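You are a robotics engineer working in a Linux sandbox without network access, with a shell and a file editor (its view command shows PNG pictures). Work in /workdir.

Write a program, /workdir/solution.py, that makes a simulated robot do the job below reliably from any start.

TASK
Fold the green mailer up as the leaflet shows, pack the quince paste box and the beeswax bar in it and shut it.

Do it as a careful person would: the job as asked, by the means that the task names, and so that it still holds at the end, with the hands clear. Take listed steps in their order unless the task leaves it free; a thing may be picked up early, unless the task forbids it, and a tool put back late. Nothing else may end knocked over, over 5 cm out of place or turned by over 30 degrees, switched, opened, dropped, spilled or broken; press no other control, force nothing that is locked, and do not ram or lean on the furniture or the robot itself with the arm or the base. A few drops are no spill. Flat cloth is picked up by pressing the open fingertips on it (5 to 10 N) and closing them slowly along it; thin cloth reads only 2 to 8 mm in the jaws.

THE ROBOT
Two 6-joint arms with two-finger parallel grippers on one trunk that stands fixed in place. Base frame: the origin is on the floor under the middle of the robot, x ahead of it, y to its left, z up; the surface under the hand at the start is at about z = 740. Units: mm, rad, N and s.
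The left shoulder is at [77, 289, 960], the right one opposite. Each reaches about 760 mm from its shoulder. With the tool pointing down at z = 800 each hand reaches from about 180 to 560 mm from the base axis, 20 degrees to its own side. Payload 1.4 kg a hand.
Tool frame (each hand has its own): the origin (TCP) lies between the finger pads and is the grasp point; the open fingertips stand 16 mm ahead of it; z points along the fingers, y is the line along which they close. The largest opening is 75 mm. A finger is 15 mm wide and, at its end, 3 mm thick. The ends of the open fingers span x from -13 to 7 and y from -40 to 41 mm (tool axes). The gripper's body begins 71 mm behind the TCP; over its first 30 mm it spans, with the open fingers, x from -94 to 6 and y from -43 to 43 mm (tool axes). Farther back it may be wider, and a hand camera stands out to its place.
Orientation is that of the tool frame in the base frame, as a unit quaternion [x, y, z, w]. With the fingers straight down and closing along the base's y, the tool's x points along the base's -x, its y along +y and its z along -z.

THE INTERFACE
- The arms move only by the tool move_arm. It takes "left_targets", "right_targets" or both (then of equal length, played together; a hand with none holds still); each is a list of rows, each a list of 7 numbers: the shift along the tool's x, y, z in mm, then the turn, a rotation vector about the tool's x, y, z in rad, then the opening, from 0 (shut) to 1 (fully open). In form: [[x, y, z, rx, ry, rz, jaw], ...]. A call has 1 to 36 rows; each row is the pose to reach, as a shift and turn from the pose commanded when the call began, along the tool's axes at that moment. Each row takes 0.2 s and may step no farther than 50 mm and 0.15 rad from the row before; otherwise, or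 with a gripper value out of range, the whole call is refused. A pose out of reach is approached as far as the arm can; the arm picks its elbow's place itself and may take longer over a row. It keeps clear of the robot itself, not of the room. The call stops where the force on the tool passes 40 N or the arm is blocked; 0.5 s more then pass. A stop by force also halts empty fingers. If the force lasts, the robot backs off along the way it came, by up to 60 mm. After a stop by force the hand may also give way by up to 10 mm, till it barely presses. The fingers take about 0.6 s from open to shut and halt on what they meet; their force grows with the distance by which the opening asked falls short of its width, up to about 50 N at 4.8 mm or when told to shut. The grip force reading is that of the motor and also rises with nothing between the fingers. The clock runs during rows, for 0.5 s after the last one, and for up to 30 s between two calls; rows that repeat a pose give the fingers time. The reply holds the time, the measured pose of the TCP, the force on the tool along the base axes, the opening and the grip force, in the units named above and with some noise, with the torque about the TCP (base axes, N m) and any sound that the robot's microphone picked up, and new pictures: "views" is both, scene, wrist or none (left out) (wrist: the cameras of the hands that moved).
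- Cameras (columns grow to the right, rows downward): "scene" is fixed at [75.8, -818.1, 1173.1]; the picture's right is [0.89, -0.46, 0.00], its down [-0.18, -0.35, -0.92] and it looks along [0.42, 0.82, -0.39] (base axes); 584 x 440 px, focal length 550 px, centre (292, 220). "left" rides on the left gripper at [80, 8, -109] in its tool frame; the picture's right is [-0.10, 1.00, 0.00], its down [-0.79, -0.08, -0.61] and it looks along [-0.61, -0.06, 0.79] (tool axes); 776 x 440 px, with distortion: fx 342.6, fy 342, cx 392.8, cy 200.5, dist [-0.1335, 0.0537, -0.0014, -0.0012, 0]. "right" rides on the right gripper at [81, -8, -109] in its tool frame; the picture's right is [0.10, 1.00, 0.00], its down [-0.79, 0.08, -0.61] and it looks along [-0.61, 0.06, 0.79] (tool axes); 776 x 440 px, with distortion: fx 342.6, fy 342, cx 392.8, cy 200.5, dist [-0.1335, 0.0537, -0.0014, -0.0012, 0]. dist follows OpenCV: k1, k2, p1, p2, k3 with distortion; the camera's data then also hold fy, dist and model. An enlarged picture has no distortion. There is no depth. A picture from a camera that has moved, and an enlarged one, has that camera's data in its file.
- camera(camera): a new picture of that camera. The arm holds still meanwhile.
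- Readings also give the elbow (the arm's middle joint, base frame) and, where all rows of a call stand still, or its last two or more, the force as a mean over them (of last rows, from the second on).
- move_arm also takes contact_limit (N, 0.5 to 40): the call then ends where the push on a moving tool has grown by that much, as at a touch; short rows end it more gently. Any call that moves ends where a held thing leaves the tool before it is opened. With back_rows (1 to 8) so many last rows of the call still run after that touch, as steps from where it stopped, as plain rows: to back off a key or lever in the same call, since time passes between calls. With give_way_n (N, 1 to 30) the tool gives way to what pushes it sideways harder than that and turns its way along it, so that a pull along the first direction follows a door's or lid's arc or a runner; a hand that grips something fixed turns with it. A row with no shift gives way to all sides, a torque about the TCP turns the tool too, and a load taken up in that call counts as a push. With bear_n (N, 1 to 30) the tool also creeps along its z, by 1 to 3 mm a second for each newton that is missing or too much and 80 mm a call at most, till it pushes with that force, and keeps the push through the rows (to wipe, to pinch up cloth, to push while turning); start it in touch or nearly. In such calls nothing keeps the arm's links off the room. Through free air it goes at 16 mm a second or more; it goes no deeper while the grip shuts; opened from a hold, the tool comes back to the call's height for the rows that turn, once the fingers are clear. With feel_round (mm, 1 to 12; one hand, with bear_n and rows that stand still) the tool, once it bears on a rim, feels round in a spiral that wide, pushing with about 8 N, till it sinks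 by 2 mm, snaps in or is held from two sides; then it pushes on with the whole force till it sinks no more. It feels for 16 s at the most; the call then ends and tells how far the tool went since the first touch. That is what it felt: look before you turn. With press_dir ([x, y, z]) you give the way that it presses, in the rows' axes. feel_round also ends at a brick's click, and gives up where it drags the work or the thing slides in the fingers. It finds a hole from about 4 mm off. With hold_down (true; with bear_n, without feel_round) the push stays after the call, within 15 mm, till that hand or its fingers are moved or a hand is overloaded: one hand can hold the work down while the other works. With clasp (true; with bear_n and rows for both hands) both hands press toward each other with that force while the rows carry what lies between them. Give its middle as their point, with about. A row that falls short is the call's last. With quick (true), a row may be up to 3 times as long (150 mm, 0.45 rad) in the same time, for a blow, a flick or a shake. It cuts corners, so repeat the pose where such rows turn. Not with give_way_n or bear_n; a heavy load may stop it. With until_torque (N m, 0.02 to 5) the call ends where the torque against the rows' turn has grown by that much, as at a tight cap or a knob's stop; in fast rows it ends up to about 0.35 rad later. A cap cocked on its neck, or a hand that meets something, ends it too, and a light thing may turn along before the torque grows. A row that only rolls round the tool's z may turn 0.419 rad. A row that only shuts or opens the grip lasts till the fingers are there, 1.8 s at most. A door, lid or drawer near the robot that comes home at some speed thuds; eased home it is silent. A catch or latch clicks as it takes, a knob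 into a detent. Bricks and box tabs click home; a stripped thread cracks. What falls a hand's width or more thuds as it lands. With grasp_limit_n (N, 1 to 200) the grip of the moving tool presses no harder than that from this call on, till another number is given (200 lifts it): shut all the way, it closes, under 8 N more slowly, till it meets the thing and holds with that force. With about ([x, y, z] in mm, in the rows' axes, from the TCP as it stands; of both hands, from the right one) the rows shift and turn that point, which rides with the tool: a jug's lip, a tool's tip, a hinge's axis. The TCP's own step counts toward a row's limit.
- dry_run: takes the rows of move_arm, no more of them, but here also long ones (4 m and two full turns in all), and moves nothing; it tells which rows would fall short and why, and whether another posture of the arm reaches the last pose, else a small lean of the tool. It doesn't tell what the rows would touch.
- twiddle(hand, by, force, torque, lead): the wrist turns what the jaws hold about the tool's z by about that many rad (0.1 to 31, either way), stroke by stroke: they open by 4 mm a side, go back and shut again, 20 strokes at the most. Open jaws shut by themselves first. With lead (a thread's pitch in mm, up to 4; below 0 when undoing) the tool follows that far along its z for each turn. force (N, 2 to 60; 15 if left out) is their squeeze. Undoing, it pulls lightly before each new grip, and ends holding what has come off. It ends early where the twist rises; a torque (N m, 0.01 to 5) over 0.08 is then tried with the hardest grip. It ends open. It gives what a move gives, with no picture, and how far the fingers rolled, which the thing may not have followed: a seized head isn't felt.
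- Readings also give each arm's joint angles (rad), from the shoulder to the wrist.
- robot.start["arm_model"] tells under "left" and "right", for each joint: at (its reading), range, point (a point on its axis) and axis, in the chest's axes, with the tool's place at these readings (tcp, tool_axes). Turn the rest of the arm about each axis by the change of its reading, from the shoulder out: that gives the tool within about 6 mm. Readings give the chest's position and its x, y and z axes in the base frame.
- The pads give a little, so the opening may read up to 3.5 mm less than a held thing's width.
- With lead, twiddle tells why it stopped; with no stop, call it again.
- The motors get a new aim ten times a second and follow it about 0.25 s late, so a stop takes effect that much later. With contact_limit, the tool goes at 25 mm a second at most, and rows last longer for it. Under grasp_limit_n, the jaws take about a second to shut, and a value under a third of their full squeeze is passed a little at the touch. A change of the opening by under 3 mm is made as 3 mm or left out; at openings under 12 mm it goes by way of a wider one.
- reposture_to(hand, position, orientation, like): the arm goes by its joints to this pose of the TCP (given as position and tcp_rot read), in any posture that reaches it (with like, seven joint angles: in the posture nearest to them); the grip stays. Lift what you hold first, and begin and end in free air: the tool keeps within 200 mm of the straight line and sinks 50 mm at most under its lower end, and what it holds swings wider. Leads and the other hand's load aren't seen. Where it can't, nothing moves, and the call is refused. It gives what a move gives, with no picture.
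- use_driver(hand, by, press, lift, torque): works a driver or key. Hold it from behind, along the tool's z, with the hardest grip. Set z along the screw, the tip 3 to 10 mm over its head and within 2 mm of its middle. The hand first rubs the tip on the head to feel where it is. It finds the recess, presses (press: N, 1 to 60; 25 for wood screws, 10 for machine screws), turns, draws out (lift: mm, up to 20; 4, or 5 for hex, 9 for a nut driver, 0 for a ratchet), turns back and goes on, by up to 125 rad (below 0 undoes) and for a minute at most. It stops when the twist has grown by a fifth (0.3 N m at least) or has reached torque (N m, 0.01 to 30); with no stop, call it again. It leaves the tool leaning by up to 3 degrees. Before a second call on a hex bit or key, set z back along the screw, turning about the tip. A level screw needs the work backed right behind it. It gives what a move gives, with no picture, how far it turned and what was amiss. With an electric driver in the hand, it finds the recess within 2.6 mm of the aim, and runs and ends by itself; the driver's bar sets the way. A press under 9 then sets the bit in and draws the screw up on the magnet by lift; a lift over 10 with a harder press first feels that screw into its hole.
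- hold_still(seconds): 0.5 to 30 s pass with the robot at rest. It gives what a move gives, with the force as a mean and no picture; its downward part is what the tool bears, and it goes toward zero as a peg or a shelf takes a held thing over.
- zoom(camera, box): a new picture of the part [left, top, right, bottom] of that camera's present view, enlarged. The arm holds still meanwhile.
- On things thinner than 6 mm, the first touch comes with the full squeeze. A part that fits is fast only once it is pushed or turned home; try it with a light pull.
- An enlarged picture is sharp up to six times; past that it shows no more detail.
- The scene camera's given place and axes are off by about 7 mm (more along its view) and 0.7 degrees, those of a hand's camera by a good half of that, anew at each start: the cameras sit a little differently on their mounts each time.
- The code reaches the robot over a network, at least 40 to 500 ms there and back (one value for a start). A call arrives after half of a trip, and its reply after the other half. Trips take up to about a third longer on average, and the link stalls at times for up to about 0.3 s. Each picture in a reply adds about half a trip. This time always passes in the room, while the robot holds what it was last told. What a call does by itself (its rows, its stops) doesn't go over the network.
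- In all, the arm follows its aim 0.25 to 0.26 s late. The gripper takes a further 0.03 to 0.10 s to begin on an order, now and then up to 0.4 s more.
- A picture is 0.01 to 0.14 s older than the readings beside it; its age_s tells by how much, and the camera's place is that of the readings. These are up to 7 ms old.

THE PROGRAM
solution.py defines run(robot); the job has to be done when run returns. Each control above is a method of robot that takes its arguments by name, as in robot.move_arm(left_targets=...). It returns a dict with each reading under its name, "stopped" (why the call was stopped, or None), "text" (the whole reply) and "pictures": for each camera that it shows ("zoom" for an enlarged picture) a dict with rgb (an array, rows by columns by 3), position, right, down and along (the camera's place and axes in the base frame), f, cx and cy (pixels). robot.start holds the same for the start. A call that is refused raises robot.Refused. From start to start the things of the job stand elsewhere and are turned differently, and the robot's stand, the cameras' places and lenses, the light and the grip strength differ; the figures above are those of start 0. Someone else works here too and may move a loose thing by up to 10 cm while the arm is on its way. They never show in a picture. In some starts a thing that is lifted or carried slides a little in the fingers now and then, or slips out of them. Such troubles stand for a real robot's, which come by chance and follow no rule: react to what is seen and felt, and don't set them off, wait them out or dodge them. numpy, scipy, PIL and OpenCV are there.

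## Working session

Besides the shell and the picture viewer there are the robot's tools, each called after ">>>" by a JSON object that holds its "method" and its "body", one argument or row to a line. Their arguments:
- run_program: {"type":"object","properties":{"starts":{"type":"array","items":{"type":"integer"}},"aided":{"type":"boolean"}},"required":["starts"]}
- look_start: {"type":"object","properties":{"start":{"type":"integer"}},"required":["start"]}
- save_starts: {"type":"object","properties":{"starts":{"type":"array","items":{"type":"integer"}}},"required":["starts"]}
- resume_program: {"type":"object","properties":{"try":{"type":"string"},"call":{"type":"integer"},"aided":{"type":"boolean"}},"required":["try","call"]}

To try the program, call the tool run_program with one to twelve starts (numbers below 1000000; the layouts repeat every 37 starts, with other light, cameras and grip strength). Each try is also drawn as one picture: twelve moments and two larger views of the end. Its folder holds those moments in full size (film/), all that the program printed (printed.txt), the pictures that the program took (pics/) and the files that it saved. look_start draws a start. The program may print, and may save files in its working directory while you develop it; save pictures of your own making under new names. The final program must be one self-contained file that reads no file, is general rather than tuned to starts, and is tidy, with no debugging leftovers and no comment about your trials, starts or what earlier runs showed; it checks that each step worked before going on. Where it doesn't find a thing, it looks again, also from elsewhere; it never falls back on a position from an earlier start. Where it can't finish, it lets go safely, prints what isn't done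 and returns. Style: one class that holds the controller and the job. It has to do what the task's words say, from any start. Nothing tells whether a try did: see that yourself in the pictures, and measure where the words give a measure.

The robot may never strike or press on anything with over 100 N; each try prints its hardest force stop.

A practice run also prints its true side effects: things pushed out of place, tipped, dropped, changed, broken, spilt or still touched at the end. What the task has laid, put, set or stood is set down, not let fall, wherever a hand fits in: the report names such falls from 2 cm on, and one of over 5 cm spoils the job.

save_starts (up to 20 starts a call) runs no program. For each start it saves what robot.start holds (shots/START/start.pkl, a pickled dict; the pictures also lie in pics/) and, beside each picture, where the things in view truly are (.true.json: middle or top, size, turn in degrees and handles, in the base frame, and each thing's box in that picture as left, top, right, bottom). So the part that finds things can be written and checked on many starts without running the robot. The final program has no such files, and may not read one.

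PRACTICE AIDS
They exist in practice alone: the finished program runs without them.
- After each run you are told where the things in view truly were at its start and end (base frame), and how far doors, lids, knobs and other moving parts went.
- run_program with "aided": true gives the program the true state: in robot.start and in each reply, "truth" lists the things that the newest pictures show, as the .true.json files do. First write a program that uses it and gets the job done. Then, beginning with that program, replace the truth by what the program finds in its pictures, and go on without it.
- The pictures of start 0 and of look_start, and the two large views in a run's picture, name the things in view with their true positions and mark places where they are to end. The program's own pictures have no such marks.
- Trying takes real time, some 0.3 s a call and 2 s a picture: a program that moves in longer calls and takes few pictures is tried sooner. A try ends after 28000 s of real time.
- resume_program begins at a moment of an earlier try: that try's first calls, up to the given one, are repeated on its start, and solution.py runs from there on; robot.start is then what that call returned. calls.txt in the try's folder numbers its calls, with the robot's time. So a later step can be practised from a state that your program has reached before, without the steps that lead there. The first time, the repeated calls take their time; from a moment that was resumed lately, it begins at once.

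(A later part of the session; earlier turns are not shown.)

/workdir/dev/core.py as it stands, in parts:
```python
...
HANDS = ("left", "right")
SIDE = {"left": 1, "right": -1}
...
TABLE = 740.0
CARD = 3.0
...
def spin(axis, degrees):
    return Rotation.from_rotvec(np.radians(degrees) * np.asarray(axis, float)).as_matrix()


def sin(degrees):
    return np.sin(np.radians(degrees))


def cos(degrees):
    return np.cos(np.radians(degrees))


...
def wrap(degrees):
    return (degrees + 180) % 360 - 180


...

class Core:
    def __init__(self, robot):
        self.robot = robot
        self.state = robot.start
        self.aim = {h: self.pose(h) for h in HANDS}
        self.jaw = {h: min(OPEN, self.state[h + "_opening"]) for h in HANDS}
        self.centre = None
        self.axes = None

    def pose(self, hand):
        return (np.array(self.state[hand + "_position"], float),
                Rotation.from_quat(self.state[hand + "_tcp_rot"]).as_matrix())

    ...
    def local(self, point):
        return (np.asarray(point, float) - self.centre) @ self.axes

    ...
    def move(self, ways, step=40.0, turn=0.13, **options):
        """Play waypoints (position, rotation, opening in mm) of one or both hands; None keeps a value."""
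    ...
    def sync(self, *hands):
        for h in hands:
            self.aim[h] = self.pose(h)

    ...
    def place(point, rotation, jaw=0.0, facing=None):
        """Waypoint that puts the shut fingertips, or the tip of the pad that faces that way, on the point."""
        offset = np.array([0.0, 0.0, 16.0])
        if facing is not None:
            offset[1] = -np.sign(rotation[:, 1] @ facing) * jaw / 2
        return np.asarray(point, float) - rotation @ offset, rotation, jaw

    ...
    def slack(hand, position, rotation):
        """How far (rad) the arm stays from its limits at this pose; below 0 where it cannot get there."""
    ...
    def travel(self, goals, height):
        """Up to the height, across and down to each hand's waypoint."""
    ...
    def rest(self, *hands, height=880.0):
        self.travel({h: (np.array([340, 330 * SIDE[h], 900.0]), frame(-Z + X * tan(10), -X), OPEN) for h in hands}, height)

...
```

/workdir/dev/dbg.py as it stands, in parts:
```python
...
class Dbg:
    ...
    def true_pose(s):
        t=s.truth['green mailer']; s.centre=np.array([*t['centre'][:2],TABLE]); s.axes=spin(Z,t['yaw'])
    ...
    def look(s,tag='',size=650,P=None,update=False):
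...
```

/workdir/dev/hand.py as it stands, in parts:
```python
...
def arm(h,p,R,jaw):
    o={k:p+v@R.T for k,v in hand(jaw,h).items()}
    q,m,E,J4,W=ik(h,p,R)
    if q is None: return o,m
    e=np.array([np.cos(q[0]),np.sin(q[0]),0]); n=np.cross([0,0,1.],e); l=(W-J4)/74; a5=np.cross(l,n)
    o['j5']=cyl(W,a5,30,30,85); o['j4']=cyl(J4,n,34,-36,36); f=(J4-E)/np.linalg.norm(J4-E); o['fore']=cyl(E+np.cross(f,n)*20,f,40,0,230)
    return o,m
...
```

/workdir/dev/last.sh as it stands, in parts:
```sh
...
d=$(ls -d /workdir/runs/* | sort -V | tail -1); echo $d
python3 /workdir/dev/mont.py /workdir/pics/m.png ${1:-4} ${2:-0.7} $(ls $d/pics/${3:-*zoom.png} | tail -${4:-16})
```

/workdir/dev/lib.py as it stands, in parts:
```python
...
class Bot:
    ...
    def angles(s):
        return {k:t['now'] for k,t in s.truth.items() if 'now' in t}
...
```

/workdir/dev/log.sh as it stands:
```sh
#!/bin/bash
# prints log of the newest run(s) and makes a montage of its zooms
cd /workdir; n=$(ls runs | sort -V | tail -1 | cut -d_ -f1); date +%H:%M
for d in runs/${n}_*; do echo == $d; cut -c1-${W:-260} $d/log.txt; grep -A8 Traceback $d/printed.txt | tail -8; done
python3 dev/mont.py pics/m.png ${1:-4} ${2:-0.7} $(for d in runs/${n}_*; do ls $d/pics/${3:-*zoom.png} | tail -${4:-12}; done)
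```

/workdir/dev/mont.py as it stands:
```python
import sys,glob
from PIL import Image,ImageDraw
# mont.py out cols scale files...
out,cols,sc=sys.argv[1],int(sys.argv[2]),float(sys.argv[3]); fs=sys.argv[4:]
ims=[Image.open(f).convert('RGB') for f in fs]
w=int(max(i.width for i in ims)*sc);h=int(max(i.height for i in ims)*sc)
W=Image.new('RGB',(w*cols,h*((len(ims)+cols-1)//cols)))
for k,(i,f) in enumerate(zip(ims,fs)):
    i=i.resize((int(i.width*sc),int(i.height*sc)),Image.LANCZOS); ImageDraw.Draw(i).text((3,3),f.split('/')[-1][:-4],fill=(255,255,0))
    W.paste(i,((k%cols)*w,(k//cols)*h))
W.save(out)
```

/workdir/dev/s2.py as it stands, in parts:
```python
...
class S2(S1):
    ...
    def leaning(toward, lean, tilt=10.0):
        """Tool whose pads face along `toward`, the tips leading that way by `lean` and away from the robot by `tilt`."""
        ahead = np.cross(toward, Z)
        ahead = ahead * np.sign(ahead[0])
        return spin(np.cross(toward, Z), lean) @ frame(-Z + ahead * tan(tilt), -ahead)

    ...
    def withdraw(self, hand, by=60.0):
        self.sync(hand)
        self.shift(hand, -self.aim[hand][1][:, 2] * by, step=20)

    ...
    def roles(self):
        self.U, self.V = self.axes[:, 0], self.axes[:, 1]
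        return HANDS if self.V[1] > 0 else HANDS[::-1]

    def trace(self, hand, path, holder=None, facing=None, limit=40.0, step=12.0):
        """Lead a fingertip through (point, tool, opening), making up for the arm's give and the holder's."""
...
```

>>> {"method": "resume_program", "body": {
  "try": "024_start0",
  "call": 26,
  "aided": true
}}

```text
start 0: the program ran to its end; ended at 126 s after 69 calls; force stops 0; side effects: none; picture: runs/034_start0/film.png
truly, at the start (base frame, mm): green mailer middle [433.0, -103.0, 741.0], turned -14.0 degrees; quince paste box middle [486.0, 309.0, 749.0], turned 53.0 degrees; green mailer inside top [434.0, -99.0, 743.0], turned -14.0 degrees; beeswax bar middle [346.0, -350.0, 749.0], turned -18.0 degrees; green mailer left lid wing middle [371.0, 101.0, 741.0], turned to 0.0 degrees (shut 90.0, open 0.0); green mailer left back ear middle [338.0, 14.0, 741.0], turned to 0.0 degrees (shut 90.0, open 0.0); green mailer left front ear middle [293.0, -161.0, 741.0], turned to -0.0 degrees (shut 90.0, open 0.0); green mailer left outer wall middle [306.0, -71.0, 741.0], turned to -0.0 degrees (shut 90.0, open 0.0); green mailer lid middle [478.0, 73.0, 741.0], turned to -0.0 degrees (shut 90.0, open 0.0); green mailer left wall top middle [272.0, -62.0, 741.0], turned to 0.0 degrees (shut 90.0, open 0.0); green mailer left inner wall middle [237.0, -53.0, 741.0], turned to 0.0 degrees (shut 90.0, open 0.0); green mailer back wall middle [456.0, -14.0, 741.0], turned to -0.0 degrees (shut 90.0, open 0.0); green mailer front wall middle [411.0, -192.0, 741.0], turned to 0.0 degrees (shut 90.0, open 0.0); green mailer tuck flap middle [499.0, 156.0, 741.0], turned to -0.0 degrees (shut 90.0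, open 0.0); green mailer right lid wing middle [586.0, 45.0, 741.0], turned to 0.0 degrees (shut 90.0, open 0.0); green mailer right front ear middle [528.0, -221.0, 741.0], turned to -0.0 degrees (shut 90.0, open 0.0)
truly, at the end (base frame, mm): green mailer middle [429.0, 3.0, 741.0], turned -7.0 degrees; quince paste box middle [488.0, 462.0, 749.0], turned 0.0 degrees; green mailer inside top [429.0, 7.0, 743.0], turned -7.0 degrees; beeswax bar middle [491.0, -454.0, 749.0], turned 1.0 degrees; green mailer back wall middle [437.0, 66.0, 774.0], turned to 81.6 degrees (shut 90.0, open 0.0); green mailer lid middle [439.0, 80.0, 863.0], turned to -0.3 degrees (shut 90.0, open 0.0); green mailer front wall middle [421.0, -57.0, 774.0], turned to 86.4 degrees (shut 90.0, open 0.0); green mailer left back ear middle [317.0, 82.0, 772.0], turned to -1.7 degrees (shut 90.0, open 0.0); green mailer left lid wing middle [329.0, 94.0, 863.0], turned to 0.4 degrees (shut 90.0, open 0.0); green mailer left front ear middle [301.0, -45.0, 772.0], turned to -7.2 degrees (shut 90.0, open 0.0); green mailer right back ear middle [557.0, 52.0, 772.0], turned to -1.7 degrees (shut 90.0, open 0.0); green mailer right lid wing middle [549.0, 66.0, 863.0], turned to 0.3 degrees (shut 90.0, open 0.0); green mailer tuck flap middle [440.0, 93.0, 948.0], turned to 0.1 degrees (shut 90.0, open 0.0); green mailer left outer wall middle [299.0, 20.0, 742.0], turned to 0.0 degrees (shut 90.0, open 0.0); green mailer right front ear middle [541.0, -76.0, 772.0], turned to -7.2 degrees (shut 90.0, open 0.0); green mailer left wall top middle [263.0, 24.0, 742.0], turned to 0.0 degrees (shut 90.0, open 0.0)
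truly, parts that move: green mailer left lid wing turns from 90 (shut) to 0 (open) degrees: 0 at the start, 0 to 0.4 on the way, 0.4 at the end; green mailer left back ear turns from 90 (shut) to 0 (open) degrees: 0 at the start, -15.1 to 0.5 on the way, -1.7 at the end; green mailer left front ear turns from 90 (shut) to 0 (open) degrees: -0 at the start, -19.8 to 0.2 on the way, -7.2 at the end; green mailer left outer wall turns from 90 (shut) to 0 (open) degrees: -0 at the start, -0 to 0.5 on the way, 0 at the end; green mailer lid turns from 90 (shut) to 0 (open) degrees: -0 at the start, -21 to 60.4 on the way, -0.3 at the end; green mailer left wall top turns from 90 (shut) to 0 (open) degrees: 0 at the start, -0.1 to 0 on the way, 0 at the end; green mailer left inner wall turns from 90 (shut) to 0 (open) degrees: 0 at the start, 0 to 0 on the way, -0 at the end; green mailer back wall turns from 90 (shut) to 0 (open) degrees: -0 at the start, -0.1 to 143.2 on the way, 81.6 at the end
```

```bash
cd /workdir && bash dev/log.sh 4 0.65 '*zoom.png' 8
```

```text
17:23
== runs/034_start0
  hold left tip [-28.7  24.6   0.7] lag [0.7 2.4 7.3] F [-1.5  9.1 25.6] open 0.0
  nipped right tip [ -30.  -111.6    1.7] lag [ 2.  53.6  3.3] F [ -2.1 -16.9   8.6] open 61.4
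  up right tip [-30.8 -82.6  36.8] lag [ 2.8 27.6  3.2] F [-0.2  0.9 -1.2] open 59.9
# pried t None box [428.0, -6.0, 741.0] -5.0 0 {'fw': 6}
# front rest t None box [428.0, -6.0, 741.0] -5.0 0 {'fw': 6}
  under right tip [ -30.5 -112.8    3.2] lag [ 2.5 17.8  1.8] F [ -0.1 -11.4   7.4] open 38.5
    at [-29, -111, 19] err [-2, 7, 2] lag [4, 12, 5] F [4, 0, -5] holder [-29, 24, 1] [-5, 12, 27]
    at [-28, -109, 30] err [-1, 2, -1] lag [5, 11, 7] F [4, 0, -6] holder [-29, 24, 1] [-2, 10, 27]
    at [-28, -100, 42] err [-1, -2, -1] lag [6, 14, 8] F [3, -3, -4] holder [-29, 24, 1] [-4, 10, 26]
    at [-27, -78, 51] err [0, 2, 3] lag [6, 14, 6] F [-2, -6, -3] holder [-29, 24, 1] [-2, 10, 27]
    at [-28, -59, 55] err [0, 3, 4] lag [7, 12, 2] F [-2, -6, 3] holder [-29, 24, 1] [-3, 9, 26]
    at [-27, -42, 52] err [0, 4, 3] lag [7, 10, -1] F [-1, -4, 4] holder [-29, 24, 1] [-3, 10, 27]
    at [-26, -30, 45] err [2, 3, 2] lag [6, 8, -2] F [0, -3, 3] holder [-29, 24, 1] [-2, 9, 27]
    at [-26, -22, 39] err [1, 4, 1] lag [5, 5, -4] F [0, -4, 7] holder [-29, 24, 1] [-3, 10, 27]
    at [-27, -19, 36] err [1, 2, 3] lag [5, 4, -7] F [0, -6, 11] holder [-29, 24, 1] [-3, 10, 26]
    at [-27, -19, 34] err [0, 3, 1] lag [5, 2, -9] F [1, -6, 11] holder [-29, 24, 1] [-3, 10, 27]
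# front t None box [428.0, -7.0, 741.0] -5.0 0 {'lfe': -19, 'fw': 144, 'rfe': -19}
# front held t None box [429.0, -1.0, 741.0] -4.0 0 {'lfe': -16, 'fw': 142, 'rfe': -16}
  nipped left tip [-27.3 290.5  -0.1] lag [  0.4 -35.5   5.1] F [-3.3  9.9  6.2] open 60.7
  up left tip [-25.9 232.5 135.8] lag [ -1.1 -19.5   7.2] F [1.2 4.9 2.2] open 60.1
# pried t None box [430.0, -4.0, 741.0] -5.0 0 {'tf': 8, 'l': 42, 'lfe': -18, 'fw': 144, 'bw': 4, 'rfe': -18}
# back rest t None box [430.0, -3.0, 741.0] -5.0 0 {'l': 11, 'lfe': -18, 'fw': 144, 'rfe': -18}
    at [-28, 317, 7] err [-1, -1, -2] lag [1, 1, 2] F [4, 3, -2] holder [-27, -17, 35] [-1, -3, 7]
    at [-26, 276, 10] err [1, 0, 1] lag [0, 1, 1] F [3, 2, -2] holder [-27, -17, 35] [0, -2, 7]
    at [-25, 264, 58] err [2, 1, -2] lag [-1, 0, 3] F [5, 3, -3] holder [-27, -17, 36] [0, -2, 6]
    at [-26, 217, 117] err [1, 1, -1] lag [-3, -1, 4] F [2, 3, 0] holder [-27, -17, 36] [1, -3, 7]
    at [-29, 174, 131] err [-2, 1, 3] lag [-1, -2, 2] F [4, 3, -1] holder [-27, -17, 36] [0, -3, 7]
# back t None box [429.0, -2.0, 742.0] -4.0 0 {'tf': 2, 'l': 51, 'lfe': -16, 'fw': 143, 'bw': 15, 'rfe': -16}
    at [-28, 152, 72] err [0, -1, 2] lag [0, -2, 0] F [-2, 3, 4] holder [-27, -16, 36] [0, -2, 7]
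    at [-26, 137, 27] err [1, -4, 2] lag [-1, 2, -2] F [1, 2, 1] holder [-28, -17, 35] [0, -4, 7]
    at [-28, 135, 5] err [0, 1, -1] lag [-1, 2, -2] F [-1, 2, 1] holder [-28, -17, 35] [0, -4, 7]
# back t None box [429.0, -5.0, 741.0] -6.0 0 {'tf': 1, 'l': 53, 'lfe': -17, 'fw': 144, 'bw': 7, 'rfe': -17}
    at [-28, 117, 3] err [0, 3, -2] lag [-1, -2, 0] F [3, 5, -1] holder [-28, -17, 35] [0, -3, 7]
    at [-28, 115, 10] err [0, 6, -6] lag [-1, -8, 6] F [2, 7, -2] holder [-28, -17, 35] [0, -5, 8]
# back t None box [429.0, -5.0, 741.0] -6.0 0 {'tf': 1, 'l': 56, 'lfe': -18, 'fw': 144, 'bw': 14, 'rfe': -18}
    at [-27, 106, 29] err [1, 4, -4] lag [-2, -12, 11] F [0, 11, 1] holder [-28, -18, 35] [2, -6, 8]
    at [-27, 82, 50] err [0, -5, 4] lag [-3, -8, 8] F [4, 4, -4] holder [-28, -18, 35] [1, -5, 7]
    at [-28, 65, 55] err [0, -2, 2] lag [-3, -7, 6] F [1, 3, -3] holder [-28, -18, 35] [0, -4, 7]
# back t None box [429.0, -7.0, 741.0] -7.0 0 {'tf': 1, 'l': 30, 'lfe': -20, 'fw': 145, 'bw': 81, 'rfe': -20}
    at [-30, 47, 56] err [-2, -3, 4] lag [-1, -5, 3] F [0, 4, -1] holder [-28, -18, 35] [1, -3, 8]
  !! 109.9 ['the right forearm leant on something, up to 8 N']
    at [-29, 33, 52] err [-1, -2, 5] lag [0, -4, -1] F [1, 8, 5] holder [-27, -18, 35] [-1, -6, 6]
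  !! 110.7 ['the right forearm leant on something, up to 10 N']
    at [-29, 23, 44] err [-2, -2, 4] lag [2, -2, -5] F [-6, 7, 7] holder [-25, -18, 36] [-1, -6, 3]
  !! 111.5 ['the right forearm leant on something, up to 10 N']
    at [-29, 17, 38] err [-3, -1, 5] lag [6, -1, -10] F [-6, 10, 13] holder [-25, -18, 36] [1, -5, 6]
    at [-29, 15, 35] err [-3, -2, 2] lag [9, 1, -13] F [-5, 10, 13] holder [-25, -18, 35] [1, -5, 7]
# back t None box [430.0, -5.0, 741.0] -6.0 0 {'l': -17, 'lbe': -8, 'lfe': -17, 'fw': 144, 'bw': 141, 'rfe': -17, 'rbe': -8}
# back rest t None box [431.0, -3.0, 741.0] -6.0 0 {'lbe': -2, 'lfe': -17, 'fw': 143, 'bw': 83, 'rfe': -17, 'rbe': -2}
# both t None box [429.0, 3.0, 741.0] -7.0 0 {'lbe': -2, 'lfe': -7, 'fw': 86, 'bw': 82, 'rfe': -7, 'rbe': -2}
```

View /workdir/pics/m.png

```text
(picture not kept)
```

```bash
cd /workdir
tail -4 runs/034_start0/calls.txt; cat dev/hand.py | head -60; cat dev/kin.py | head -50
```

```text
92 124.0 s move_arm
93 124.0 s zoom
94 125.9 s move_arm
95 126.0 s zoom
import numpy as np
from kin import ik
def boxpts(lo,hi,s=8):
    g=[np.linspace(a,b,max(2,int((b-a)/s)+1)) for a,b in zip(lo,hi)]
    P=np.stack(np.meshgrid(*g,indexing='ij'),-1).reshape(-1,3)
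    return P[((P==lo)|(P==hi)).any(1)]
def cyl(c,ax,r,h0,h1):
    ax=np.array(ax,float); a=np.cross(ax,[.3,.5,.8]); a/=np.linalg.norm(a); b=np.cross(ax,a)
    return np.array([c+ax*h+r*(a*np.cos(t)+b*np.sin(t)) for h in np.linspace(h0,h1,max(2,int((h1-h0)/10))) for t in np.linspace(0,6.28,20)[:-1]])
D=[0,15,30,45,60,70,80]; XL=[-7,-16,-28,-44,-68,-94,-94]; TH=[3,5,7.5,12,18,23,25]
def finger(sg,w):
    o=[]
    for d in np.arange(0,81,4.):
        xl=np.interp(d,D,XL); t=np.interp(d,D,TH)
        for x in np.linspace(xl,7,max(3,int((7-xl)/6))):
            o+= [(x,sg*w/2,16-d),(x,sg*(w/2+t),16-d)]
    return np.array(o)
def hand(jaw,h='right'):
    s=1 if h=='left' else -1
    return dict(f1=finger(1,75*jaw),f2=finger(-1,75*jaw),body=boxpts([-80,-48,-98],[-6,48,-66]),motor=cyl(np.array([-44,0,0.]),[0,0,1],30,-195,-98),
        cam=np.r_[np.array([87,8*s,-119])+boxpts([-14]*3,[14]*3),[(x,0,-125) for x in range(-14,80,8)]])
def arm(h,p,R,jaw):
    o={k:p+v@R.T for k,v in hand(jaw,h).items()}
    q,m,E,J4,W=ik(h,p,R)
    if q is None: return o,m
    e=np.array([np.cos(q[0]),np.sin(q[0]),0]); n=np.cross([0,0,1.],e); l=(W-J4)/74; a5=np.cross(l,n)
    o['j5']=cyl(W,a5,30,30,85); o['j4']=cyl(J4,n,34,-36,36); f=(J4-E)/np.linalg.norm(J4-E); o['fore']=cyl(E+np.cross(f,n)*20,f,40,0,230)
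    return o,m
if __name__=='__main__':
    import pickle,cv2,top
    from scipy.spatial.transform import Rotation as Rot
    T=[]
    for k,h in ((1,'left'),(12,'left'),(15,'right'),(19,'right'),(3,'right'),(10,'left')):
        s=pickle.load(open(f'/workdir/shots/{k}/start.pkl','rb')); c=s['pictures']['scene']
        o,_=arm(h,np.array(s[h+'_position']),Rot.from_quat(s[h+'_tcp_rot']).as_matrix(),1)
        u,v,_=top.project(c,np.concatenate([o[k] for k in o if k!='fore'])); cu,cv=(u.min()+u.max())/2,(v.min()+v.max())/2; z=400/max(np.ptp(u),np.ptp(v))
        im=cv2.warpAffine(np.ascontiguousarray(c['rgb']),np.array([[z,0,250-z*cu],[0,z,230-z*cv]]),(500,460),flags=cv2.INTER_CUBIC)
        im=(255*(im/255)**.6).astype('u1')
        for key,P in o.items():
            u,v,_=top.project(c,P); q=np.c_[250+z*(u-cu),230+z*(v-cv)].astype('i4')
            if key in('f1','f2','cam'):
                for a in q[::3]: cv2.circle(im,tuple(map(int,a)),0,(255,255,0))
            else: cv2.polylines(im,[cv2.convexHull(q)],True,(255,0,0))
        T.append(im)
    cv2.imwrite('/workdir/pics/m.png',np.vstack([np.hstack(T[:3]),np.hstack(T[3:])])[...,::-1])
import numpy as np
Z=np.array([0,0,1.])
LO=np.array([-2.583,-1.536,0.035,-1.536,-1.536,-2.059]); HI=np.array([3.019,2.059,3.054,1.536,1.536,2.059])
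def ik(h,p,R):
    """joint angles, margin (rad; <0 infeasible), elbow, j4, wrist"""
    s=1 if h=='left' else -1
    W=p-166.7*R[:,2]-43.8*R[:,0]; o=np.array([60,300.*s,960]); d=W-o
    q1=np.arctan2(d[1],d[0]); e=np.array([np.cos(q1),np.sin(q1),0]); n=np.cross(Z,e)
    z=R[:,2]; a=np.arctan2(z@e,z[2])%(2*np.pi); l=e*np.sin(a)+Z*np.cos(a)
    ax5=e*np.cos(a)-Z*np.sin(a)
    q5=np.arctan2(np.cross(l,z)@ax5,l@z)
    q6=np.arctan2(np.cross(ax5,R[:,0])@z,ax5@R[:,0])
    J4=W-74*l; r=(J4-o)@e-20; hh=J4[2]-960; D=np.hypot(r,hh)
    c=(D*D-264**2-252.2**2)/(2*264*252.2)
    if abs(c)>1: return None,-(D-516.2)/100-0.3,None,J4,W
    b=np.arccos(c); q2=np.arctan2(r,hh)-np.arctan2(252.2*np.sin(b),264+252.2*np.cos(b)); q3=b+0.2402
    q=np.array([q1,q2,q3,a-q2-q3,q5,q6])
    m=min((q-LO).min(),(HI-q).min(),b)
    return q,m,o+e*(20+264*np.sin(q2))+Z*264*np.cos(q2),J4,W
if __name__=='__main__':
    import pickle
    from scipy.spatial.transform import Rotation as Rot
    for k in (0,4,7):
        s=pickle.load(open(f'/workdir/shots/{k}/start.pkl','rb'))
        for h in ('left','right'):
            print(np.round(ik(h,np.array(s[h+'_position']),Rot.from_quat(s[h+'_tcp_rot']).as_matrix())[0],3),s[h+'_joint angles'],s['arm_model'][h]['range'][0],s['arm_model'][h]['point'][0],s['chest position'])
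```

View /workdir/runs/034_start0/film.png

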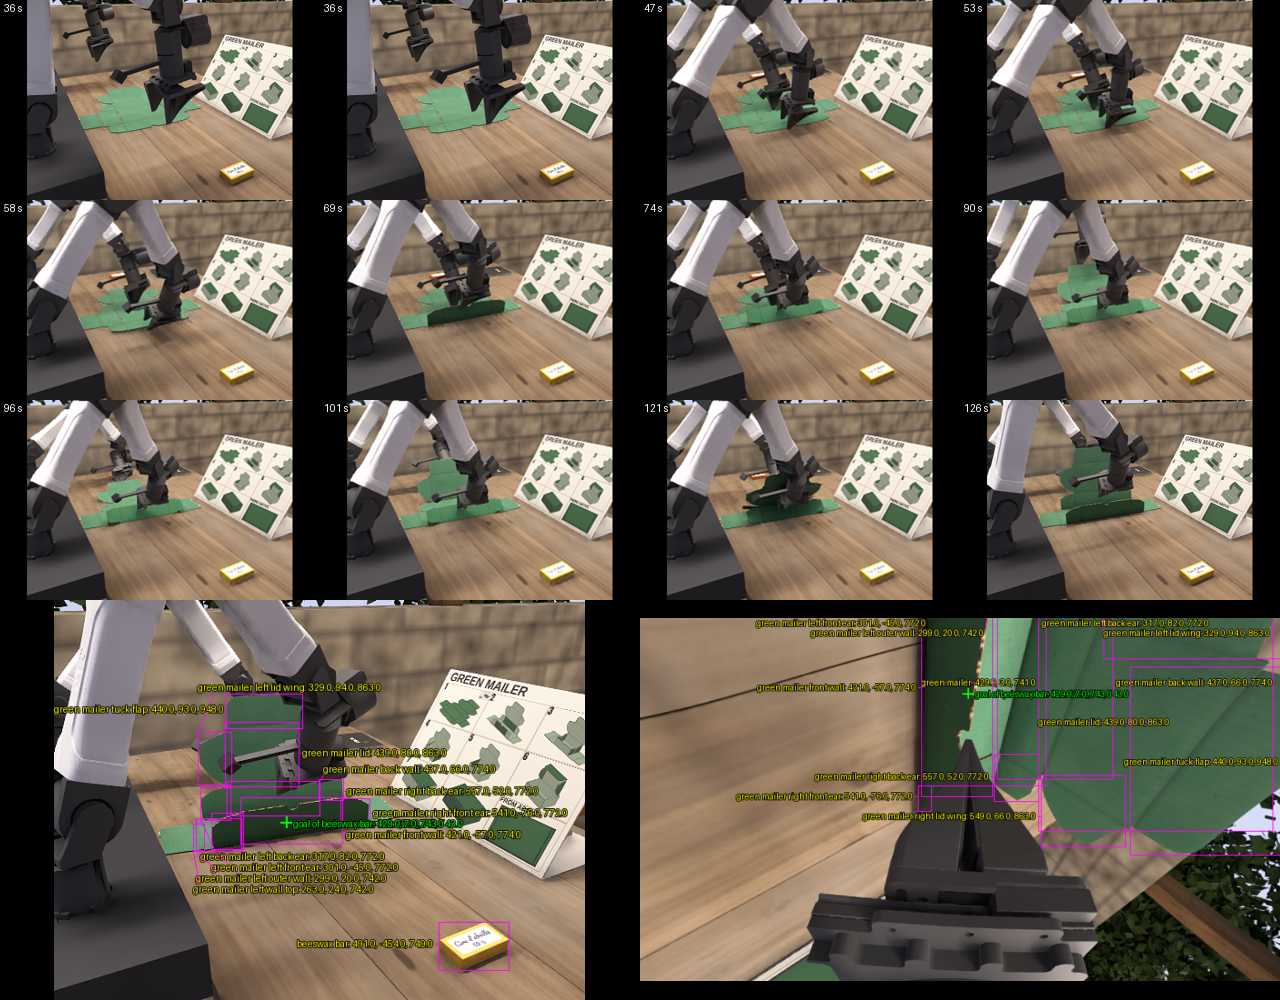

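```bash
cd /workdir && python3 - <<'E'
s=open('dev/core.py').read()
s=s.replace('''

class Core:''','''

def both_sides(half):
    return half + [(-u, v) for u, v in half[::-1]]


def net():
    """The mailer's panels: name -> (parent, point on the hinge, way out from the hinge, corners), all as they lie flat."""
    panels = {"base": (None, None, None, both_sides([(98.2, -59), (98.2, 59)])),
              "front": ("base", (0, -59), -Y, both_sides([(95, -59), (95, -124)])),
              "back": ("base", (0, 59), Y, both_sides([(95, 59), (95, 124)])),
              "lid": ("back", (0, 124), Y, both_sides([(87, 124), (87, 238.5)])),
              "tuck": ("lid", (0, 238.5), Y, both_sides([(82.5, 238.5), (82.5, 279), (77, 291.5), (64.5, 297)]))}
    ear = [(95, 62), (149.5, 62), (149.5, 106), (125, 119.5), (95, 122)]
    for s in (1, -1):
        for name, parent, corners in (
                ("front ear", "front", [(u, -v) for u, v in ear]), ("back ear", "back", ear),
                ("wing", "lid", [(87, 125), (109, 134), (128.5, 150.5), (142, 174.5), (142, 212.5), (87, 231.5)]),
                ("outer", "base", [(98.2, -60), (163.3, -60), (163.3, 60), (98.2, 60)]),
                ("rim", ("outer", s), [(163.3, -56), (170.2, -56), (170.2, 56), (163.3, 56)]),
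                ("inner", ("rim", s), [(170.2, -55), (232, -53.5), (232, 53.5), (170.2, 55)])):
            panels[name, s] = (parent, (s * corners[0][0], 0), s * X, [(s * u, v) for u, v in corners])
    return panels


NET = net()


def folded(angles):
    """Each panel's (rotation, offset) in the mailer's frame for these crease angles; a bare name sets both sides."""
    frames = {"base": (np.eye(3), np.zeros(3))}
    for name, (parent, hinge, way, _) in list(NET.items())[1:]:
        turn = spin(np.cross(way, Z), angles.get(name, angles.get(name[0], 0)))
        hinge = np.array([*hinge, CARD / 2])
        rotation, offset = frames[parent]
        frames[name] = (rotation @ turn, offset + rotation @ (hinge - turn @ hinge))
    return frames


class Core:''',1)
open('dev/core.py','w').write(s)
E
cat > dev/clear.py <<'E'
import sys; sys.path.insert(0,'/workdir/dev')
from core import *
import hand as H
from scipy.spatial import cKDTree
np.set_printoptions(precision=1,suppress=True,linewidth=170)
def cloud(angles,centre,axes,s=3):
    o={}
    for n,(R,t) in folded(angles).items():
        c=np.array(NET[n][3],'f'); g=np.array([(u,v,1.5) for u in np.arange(c[:,0].min(),c[:,0].max()+.1,s) for v in np.arange(c[:,1].min(),c[:,1].max()+.1,s) if cv2.pointPolygonTest(c,(u,v),False)>=0])
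        o[n]=centre+(g@R.T+t)@axes.T
    return o
def nm(n): return n if isinstance(n,str) else n[0].replace(' ','')+'+-'[n[1]<0]
def check(tag,h,way,angles,centre,axes,other=None,lim=14):
    p,R,jaw=way; A,m=H.arm(h,p,R,jaw/75); B=cloud(angles,centre,axes); out=[]
    if other: B.update({'O'+k:v for k,v in H.arm(other[0],other[1][0],other[1][1],other[1][2]/75)[0].items()})
    for n,P in B.items():
        T=cKDTree(P); d={k:T.query(v)[0].min() for k,v in A.items()}; k=min(d,key=d.get)
        if d[k]<(lim if n[0]!='O' else 30):
            i=T.query(A[k])[0].argmin(); out.append(f"{k}-{nm(n)} {d[k]:.0f}"+(f"@{np.round((A[k][i]-centre)@axes).astype(int).tolist()}" if d[k]<5 else ''))
    low=min(v[:,2].min() for k,v in A.items() if k not in('f1','f2'))-740
    print(tag,f"slack {Core.slack(h,p,R):.2f} low {low:.0f} maxx {max(v[:,0].max() for v in A.values()):.0f}",'; '.join(out))
E
python3 - <<'E'
import sys; sys.path.insert(0,'/workdir/dev')
from clear import *
import pickle,json
# check the model against the truth of run 034's end
c=np.array([429,3,740.]); ax=spin(Z,-7); F=folded({'front':86.4,'back':81.6,'lid':-.3,'front ear':-7.2,'back ear':-1.7})
for n in ('front','back','lid','tuck',('front ear',1),('back ear',1),('wing',1)):
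    P=np.array(NET[n][3]); m=np.r_[(P.min(0)+P.max(0))/2,1.5]; R,t=F[n]; print(n,c+ax@(R@m+t))
E
grep -o '"name": "green mailer[^}]*}' shots/0/pics/*scene.true.json | cut -c1-330 | head -5
```

```text
front [421.6 -57.6 773.9]
back [436.8  66.3 773.7]
lid [438.4  79.6 862.4]
tuck [440.   92.6 947.9]
('front ear', 1) [542.3 -75.9 774.2]
('back ear', 1) [558.2  52.2 774. ]
('wing', 1) [552.   65.2 859.4]
"name": "green mailer", "centre": [433.0, -103.0, 741.0], "size": [196.0, 118.0, 3.0], "yaw": -14.0, "tilt": 0, "foot_top_z": [740.0, 743.0], "box": [218, 248, 350, 295]}
"name": "green mailer inside", "top": [434.0, -99.0, 743.0], "size": [152.0, 91.0], "yaw": -14.0}
"name": "green mailer left lid wing", "centre": [371.0, 101.0, 741.0], "handles": [[350.0, 118.0, 741.0]], "moves": "turns", "axis": [0.25, 0.97, 0.0], "pivot": [393.0, 92.0, 741.0], "now": 0.0, "shut_open": [90.0, 0.0], "box": [186, 220, 220, 243]}
"name": "green mailer left back ear", "centre": [338.0, 14.0, 741.0], "handles": [[317.0, 15.0, 741.0]], "moves": "turns", "axis": [0.25, 0.97, 0.0], "pivot": [364.0, 10.0, 741.0], "now": 0.0, "shut_open": [90.0, 0.0], "box": [186, 243, 220, 262]}
"name": "green mailer left front ear", "centre": [293.0, -161.0, 741.0], "handles": [[274.0, -152.0, 741.0]], "moves": "turns", "axis": [0.25, 0.97, 0.0], "pivot": [318.0, -169.0, 741.0], "now": -0.0, "shut_open": [90.0, 0.0], "box": [192, 295, 234, 319]}
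```

```bash
cd /workdir && cat > dev/d_ears.py <<'E'
from clear import *
from s2 import S2
c=np.array([425,0,740.]); ax=spin(Z,-90); U,V=ax[:,0],ax[:,1]; s=1
spot=lambda u,v,z: c+ax@np.array([u,v,z])
base={'front':86,'back':86}
hold=('left',S2.place(spot(-35,-25,3),S2.leaning(U,22,12)))
check('holder',*hold,base,c,ax); check('holder2',*hold,{**base,'front ear':90,'back ear':90},c,ax)
def earangle(name,way):
    A,_=H.arm('right',way[0],way[1],0); P=np.concatenate([A[k] for k in('f1','f2','body')]); T=cKDTree(P)
    for a in range(178,-60,-2):
        g=cloud1(name,a); d,i=T.query(g)
        if d.min()<3.0: return a,np.round((g[d.argmin()]-c)@ax)
    return None,None
G={}
def cloud1(name,a):
    if name not in G:
        cc=np.array(NET[name][3],'f'); G[name]=np.array([(u,v,1.5) for u in np.arange(96,150,2.) for v in np.arange(cc[:,1].min(),cc[:,1].max(),2) if cv2.pointPolygonTest(cc,(u,v),False)>=0])
    R,t=folded({**base,name:a})[name]; return c+(G[name]@R.T+t)@ax.T
for end,name in ((-1,('front ear',1)),(1,('back ear',1))):
    for a in (-60,-30,0,30,60,90,115,135,148):
        S=np.interp(a,(-60,0),(50,34))
        tip=spot(95+S*cos(a),end*(60-S*sin(a)),24)
        if end<0: tool=S2.leaning(-U,np.interp(a,(60,148),(35,38)),np.interp(a,(-60,30,90,148),(0,10,16,8)))
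        else: tool=spin(Z,-np.interp(a,(-10,60,148),(0,35,50)))@S2.leaning(-U,np.interp(a,(30,100,148),(52,45,32)),0)
        way=S2.place(tip,tool); e,at=earangle(name,way)
        check(f'{name} {a} -> ear {e} at {at}','right',way,{**base,('front ear',1):90,name:(e or 0)+6},c,ax,hold)
E
cd dev && python3 d_ears.py
```

```text
holder slack 0.92 low 61 maxx 491 f1-base 1@[-34, -32, 2]; j5-lid 9; j5-tuck 6; f1-wing- 12
holder2 slack 0.92 low 61 maxx 491 f1-base 1@[-34, -32, 2]; j5-lid 9; j5-tuck 6; body-frontear- 3@[-95, -36, 67]; f1-backear- 12; f1-wing- 12
('front ear', 1) -60 -> ear -4 at [148. -66.  48.] slack 0.40 low 64 maxx 455 f1-frontear+ 6
('front ear', 1) -30 -> ear 10 at [141. -54.  53.] slack 0.54 low 64 maxx 467 f1-frontear+ 7
('front ear', 1) 0 -> ear 30 at [137. -38.  50.] slack 0.68 low 64 maxx 477 f1-frontear+ 7
('front ear', 1) 30 -> ear 46 at [121. -34.  26.] slack 0.78 low 63 maxx 483 f1-frontear+ 7
('front ear', 1) 60 -> ear 70 at [109. -22.  27.] slack 0.84 low 63 maxx 485 f1-frontear+ 6
('front ear', 1) 90 -> ear 102 at [ 89. -34.  24.] slack 0.83 low 61 maxx 479 f1-frontear+ 5
('front ear', 1) 115 -> ear 130 at [ 75. -37.  24.] slack 0.87 low 60 maxx 487 f1-frontear+ 5
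('front ear', 1) 135 -> ear 150 at [ 66. -44.  26.] slack 0.85 low 60 maxx 489 f1-front 13; f1-frontear+ 5
('front ear', 1) 148 -> ear 164 at [ 63. -52.  25.] slack 0.83 low 59 maxx 490 f1-front 8; f1-frontear+ 6
('back ear', 1) -60 -> ear -38 at [137.  95.  46.] slack 0.48 low 37 maxx 660 f1-backear+ 6
('back ear', 1) -30 -> ear -10 at [147.  71.  44.] slack 0.63 low 37 maxx 637 f1-backear+ 8
('back ear', 1) 0 -> ear 18 at [126.  51.  27.] slack 0.64 low 37 maxx 605 f1-backear+ 6
('back ear', 1) 30 -> ear 46 at [119.  35.  26.] slack 0.73 low 37 maxx 549 f1-backear+ 6
('back ear', 1) 60 -> ear 76 at [104.  25.  27.] slack 0.95 low 42 maxx 510 f1-backear+ 7
('back ear', 1) 90 -> ear 102 at [87. 23. 27.] slack 0.97 low 46 maxx 500 f1-backear+ 6
('back ear', 1) 115 -> ear 124 at [72. 27. 27.] slack 0.88 low 54 maxx 501 f2-frontear+ 10; f1-backear+ 7; body-wing+ 3@[143, 68, 117]
('back ear', 1) 135 -> ear 144 at [73. 45. 26.] slack 0.82 low 63 maxx 508 f2-frontear+ 11; f1-backear+ 6; body-wing+ 1@[118, 67, 119]
('back ear', 1) 148 -> ear 158 at [70. 51. 25.] slack 0.77 low 68 maxx 516 f1-back 9; body-lid 9; f1-backear+ 5@[70, 48, 26]; body-wing+ 1@[138, 68, 142]
```

```bash
cd /workdir/dev && python3 - <<'E'
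s=open('d_ears.py').read()
s=s.replace("spot(-35,-25,3),S2.leaning(U,22,12)","spot(-15,-22,3),S2.leaning(U,15,19)")
s=s.replace("(-60,-30,0,30,60,90,115,135,148)","(-50,-20,20,60,90,115,135,150)").replace("np.interp(a,(-60,0),(50,34))","np.interp(a,(-50,0),(48,34))")
s=s.replace("np.interp(a,(-10,60,148),(0,35,50)))@S2.leaning(-U,np.interp(a,(30,100,148),(52,45,32)),0)","np.interp(a,(-20,60,135),(0,40,72)))@S2.leaning(-U,np.interp(a,(30,100),(50,45)),0)")
s=s.replace("{**base,('front ear',1):90,name:(e or 0)+6}","{**base,('back ear',1):95,('front ear',1):-7,name:(e or 0)+12}").replace("S*sin(a)),24)","S*sin(a)),26)")
open('d_ears.py','w').write(s)
E
python3 d_ears.py
```

```text
holder slack 0.82 low 67 maxx 468 f2-base 0@[-12, -29, 2]; f1-front 9
holder2 slack 0.82 low 67 maxx 468 f2-base 0@[-12, -29, 2]; f1-front 9; body-frontear- 14
('front ear', 1) -50 -> ear -4 at [144. -66.  50.] slack 0.44 low 66 maxx 458 f1-frontear+ 10
('front ear', 1) -20 -> ear 14 at [141. -51.  51.] slack 0.59 low 66 maxx 471 f1-frontear+ 10
('front ear', 1) 20 -> ear 40 at [136. -28.  51.] slack 0.75 low 66 maxx 482 f1-frontear+ 12
('front ear', 1) 60 -> ear 70 at [109. -22.  29.] slack 0.84 low 65 maxx 485 f1-frontear+ 10
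('front ear', 1) 90 -> ear 102 at [ 89. -32.  26.] slack 0.83 low 63 maxx 479 f1-frontear+ 8
('front ear', 1) 115 -> ear 130 at [ 75. -37.  26.] slack 0.87 low 62 maxx 487 f1-frontear+ 9
('front ear', 1) 135 -> ear 150 at [ 66. -44.  28.] slack 0.85 low 62 maxx 489 f1-front 13; f1-frontear+ 9
('front ear', 1) 150 -> ear 166 at [ 61. -52.  27.] slack 0.82 low 61 maxx 489 f1-front 7; f1-frontear+ 7
('back ear', 1) -50 -> ear -30 at [141.  89.  47.] slack 0.55 low 42 maxx 653 f1-backear+ 11
('back ear', 1) -20 -> ear -2 at [146.  64.  46.] slack 0.67 low 42 maxx 630 f1-backear+ 12
('back ear', 1) 20 -> ear 38 at [121.  40.  28.] slack 0.76 low 42 maxx 556 f1-backear+ 10
('back ear', 1) 60 -> ear 76 at [103.  27.  29.] slack 1.01 low 45 maxx 503 f1-backear+ 10
('back ear', 1) 90 -> ear 104 at [86. 25. 29.] slack 0.75 low 49 maxx 480 f1-backear+ 10
('back ear', 1) 115 -> ear 126 at [72. 29. 29.] slack 0.54 low 50 maxx 468 body-frontear+ 8; f1-backear+ 10
('back ear', 1) 135 -> ear 144 at [62. 37. 28.] slack 0.38 low 50 maxx 465 body-frontear+ 5@[109, -60, 61]; f1-backear+ 10; cam-Obody 18
('back ear', 1) 150 -> ear 158 at [57. 45. 28.] slack 0.38 low 50 maxx 472 body-front 12; f1-back 14; body-frontear+ 8; f1-backear+ 10; cam-Obody 11
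```

```bash
cd /workdir && cat > dev/s3.py <<'E'
from s2 import *
class S3(S2):
    def turn_to_face(self):
        back, front = self.roles()
        self.rest(front, height=1000)
        self.roles()
        u = -30 * SIDE[back]
        tool = self.leaning(self.V, 0, 10)
        grip = self.place(self.spot(u, -61, 36), tool, 50)
        self.withdraw(back, 30)
        self.move({back: [(np.r_[self.aim[back][0][:2], 1020],)]})
        self.travel({back: (grip[0] + Z * 45, tool, 50)}, 1020)
        self.trace(back, [(self.spot(u, -61, z), tool, 50) for z in (70, 36)], step=20)
        self.move({back: [(None, None, 0)]})
        print('  pinch', self.state[back + '_opening']); self.look('pinched', update=True)
        goal = np.array([np.clip(self.centre[0] + 10, 400, 425), 0, TABLE])
        turn = wrap(-90 - self.yaw)
        held, tool = self.tip(back) - self.centre, self.pose(back)[1]
        path = [(self.centre + (goal - self.centre) * t * t - X * 15 * sin(180 * t) + spin(Z, turn * t) @ held + Z * (3 if t < 1 else 0),
                 spin(Z, turn * t) @ tool, 0) for t in (0.05, 0.3, 0.55, 0.8, 0.98, 1)]
        self.trace(back, path, step=25)
        self.move({back: [(None, None, 50)]})
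        self.withdraw(back, 60)
        self.look('turned', update=True)

    def steady(self, s, force=18.0):
        """The hand of the other side presses on the base; gives (worker, holder)."""
        worker, holder = HANDS[::-s]
        self.roles()
        tool = self.leaning(s * self.U, 8, 19)
        self.travel({holder: self.place(self.spot(-42 * s, -18, 85), tool),
                     worker: self.place(self.spot(215 * s, -20, 110), self.leaning(-s * self.U, 35, 0))}, 850)
        self.hold(holder, self.spot(-42 * s, -20, CARD), tool, force, height=780)
        self.anchor = self.tip(holder)
        return worker, holder

    def fold_ear(self, s, end, worker, holder):
        inward = -s * self.U
        path = []
        for a in (-55, -20, 20, 60, 95, 125, 145, 152):
            reach = np.interp(a, (-55, 0), (48, 34))
            if end < 0:
                tool = self.leaning(inward, 36, np.interp(a, (-55, 30, 90, 150), (0, 10, 16, 8)))
            else:
                tool = spin(Z, -s * np.interp(a, (-20, 60, 135), (0, 40, 68))) @ self.leaning(inward, np.interp(a, (30, 100), (50, 44)), 0)
            path.append((self.spot(s * (95 + reach * cos(a)), end * (60 - reach * sin(a)), 26), tool, 0))
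        out = [self.place(self.spot(185 * s, v, 45), path[0][1]) for v in (self.local(self.tip(worker))[1], 100 * end)]
        self.move({worker: out + [self.place(*path[0])]})
        self.trace(worker, path[1:], holder, limit=22, step=20)
        self.robot.hold_still(seconds=2)
        self.look('ear', 500)
        self.sync(worker)
        self.move({worker: [self.place(*p) for p in path[-3:2:-1]] + [self.place(self.spot(175 * s, 10 * end, 45), path[2][1])]}, step=25)
        self.look('ear rest', 500, update=True)
        self.anchor = self.tip(holder)

    def fold_ears(self):
        for s in (1, -1):
            worker, holder = self.steady(s)
            self.look('held', 500, update=True)
            for end in (1, -1):
                self.fold_ear(s, end, worker, holder)
            self.withdraw(holder, 85)
E
cat > solution.py <<'E'
import sys
sys.path.insert(0,'/workdir/dev')
from dbg import *
from s3 import *
class J(Dbg,S3): pass
def run(robot):
    j=J(robot); j.true_pose()
    j.turn_to_face()
    if abs(j.yaw+90)<15: j.fold_ears()
E
```

```text
(no output)
```

>>> {"method": "resume_program", "body": {
  "try": "034_start0",
  "call": 95,
  "aided": true
}}

```text
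start 0: the program ran to its end; ended at 229 s after 84 calls; force stops 1, the hardest at 40 N; side effects: none; picture: runs/035_start0/film.png
truly, at the start (base frame, mm): green mailer middle [433.0, -103.0, 741.0], turned -14.0 degrees; quince paste box middle [486.0, 309.0, 749.0], turned 53.0 degrees; green mailer inside top [434.0, -99.0, 743.0], turned -14.0 degrees; beeswax bar middle [346.0, -350.0, 749.0], turned -18.0 degrees; green mailer left lid wing middle [371.0, 101.0, 741.0], turned to 0.0 degrees (shut 90.0, open 0.0); green mailer left back ear middle [338.0, 14.0, 741.0], turned to 0.0 degrees (shut 90.0, open 0.0); green mailer left front ear middle [293.0, -161.0, 741.0], turned to -0.0 degrees (shut 90.0, open 0.0); green mailer left outer wall middle [306.0, -71.0, 741.0], turned to -0.0 degrees (shut 90.0, open 0.0); green mailer lid middle [478.0, 73.0, 741.0], turned to -0.0 degrees (shut 90.0, open 0.0); green mailer left wall top middle [272.0, -62.0, 741.0], turned to 0.0 degrees (shut 90.0, open 0.0); green mailer left inner wall middle [237.0, -53.0, 741.0], turned to 0.0 degrees (shut 90.0, open 0.0); green mailer back wall middle [456.0, -14.0, 741.0], turned to -0.0 degrees (shut 90.0, open 0.0); green mailer front wall middle [411.0, -192.0, 741.0], turned to 0.0 degrees (shut 90.0, open 0.0); green mailer tuck flap middle [499.0, 156.0, 741.0], turned to -0.0 degrees (shut 90.0, open 0.0); green mailer right lid wing middle [586.0, 45.0, 741.0], turned to 0.0 degrees (shut 90.0, open 0.0); green mailer right front ear middle [528.0, -221.0, 741.0], turned to -0.0 degrees (shut 90.0, open 0.0)
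truly, at the end (base frame, mm): green mailer middle [459.0, 26.0, 741.0], turned -77.0 degrees; quince paste box middle [488.0, 462.0, 749.0], turned 0.0 degrees; green mailer inside top [463.0, 27.0, 743.0], turned -77.0 degrees; beeswax bar middle [491.0, -454.0, 749.0], turned 1.0 degrees; green mailer left inner wall middle [414.0, 222.0, 742.0], turned to -0.0 degrees (shut 90.0, open 0.0); green mailer left wall top middle [422.0, 188.0, 742.0], turned to 0.5 degrees (shut 90.0, open 0.0); green mailer right front ear middle [429.0, -103.0, 775.0], turned to 27.0 degrees (shut 90.0, open 0.0); green mailer front wall middle [391.0, 10.0, 772.0], turned to 69.5 degrees (shut 90.0, open 0.0); green mailer left outer wall middle [430.0, 153.0, 742.0], turned to 0.0 degrees (shut 90.0, open 0.0); green mailer left front ear middle [394.0, 104.0, 780.0], turned to 97.5 degrees (shut 90.0, open 0.0); green mailer right back ear middle [523.0, -60.0, 779.0], turned to 84.3 degrees (shut 90.0, open 0.0); green mailer right outer wall middle [489.0, -102.0, 742.0], turned to 0.0 degrees (shut 90.0, open 0.0); green mailer left back ear middle [479.0, 132.0, 779.0], turned to 80.3 degrees (shut 90.0, open 0.0); green mailer right wall top middle [497.0, -137.0, 742.0], turned to 0.3 degrees (shut 90.0, open 0.0); green mailer back wall middle [526.0, 41.0, 773.0], turned to 73.0 degrees (shut 90.0, open 0.0); green mailer right lid wing middle [578.0, -61.0, 859.0], turned to 0.3 degrees (shut 90.0, open 0.0)
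truly, parts that move: green mailer left lid wing turns from 90 (shut) to 0 (open) degrees: 0 at the start, 0 to 0.4 on the way, 0.4 at the end; green mailer left back ear turns from 90 (shut) to 0 (open) degrees: 0 at the start, -15.1 to 143.5 on the way, 80.3 at the end; green mailer left front ear turns from 90 (shut) to 0 (open) degrees: -0 at the start, -19.8 to 172 on the way, 97.5 at the end; green mailer left outer wall turns from 90 (shut) to 0 (open) degrees: -0 at the start, -0.1 to 0.5 on the way, 0 at the end; green mailer lid turns from 90 (shut) to 0 (open) degrees: -0 at the start, -21 to 60.4 on the way, -0.6 at the end; green mailer left wall top turns from 90 (shut) to 0 (open) degrees: 0 at the start, -0.1 to 0.6 on the way, 0.5 at the end; green mailer left inner wall turns from 90 (shut) to 0 (open) degrees: 0 at the start, 0 to 0 on the way, -0 at the end; green mailer back wall turns from 90 (shut) to 0 (open) degrees: -0 at the start, -0.1 to 143.2 on the way, 73 at the end
```

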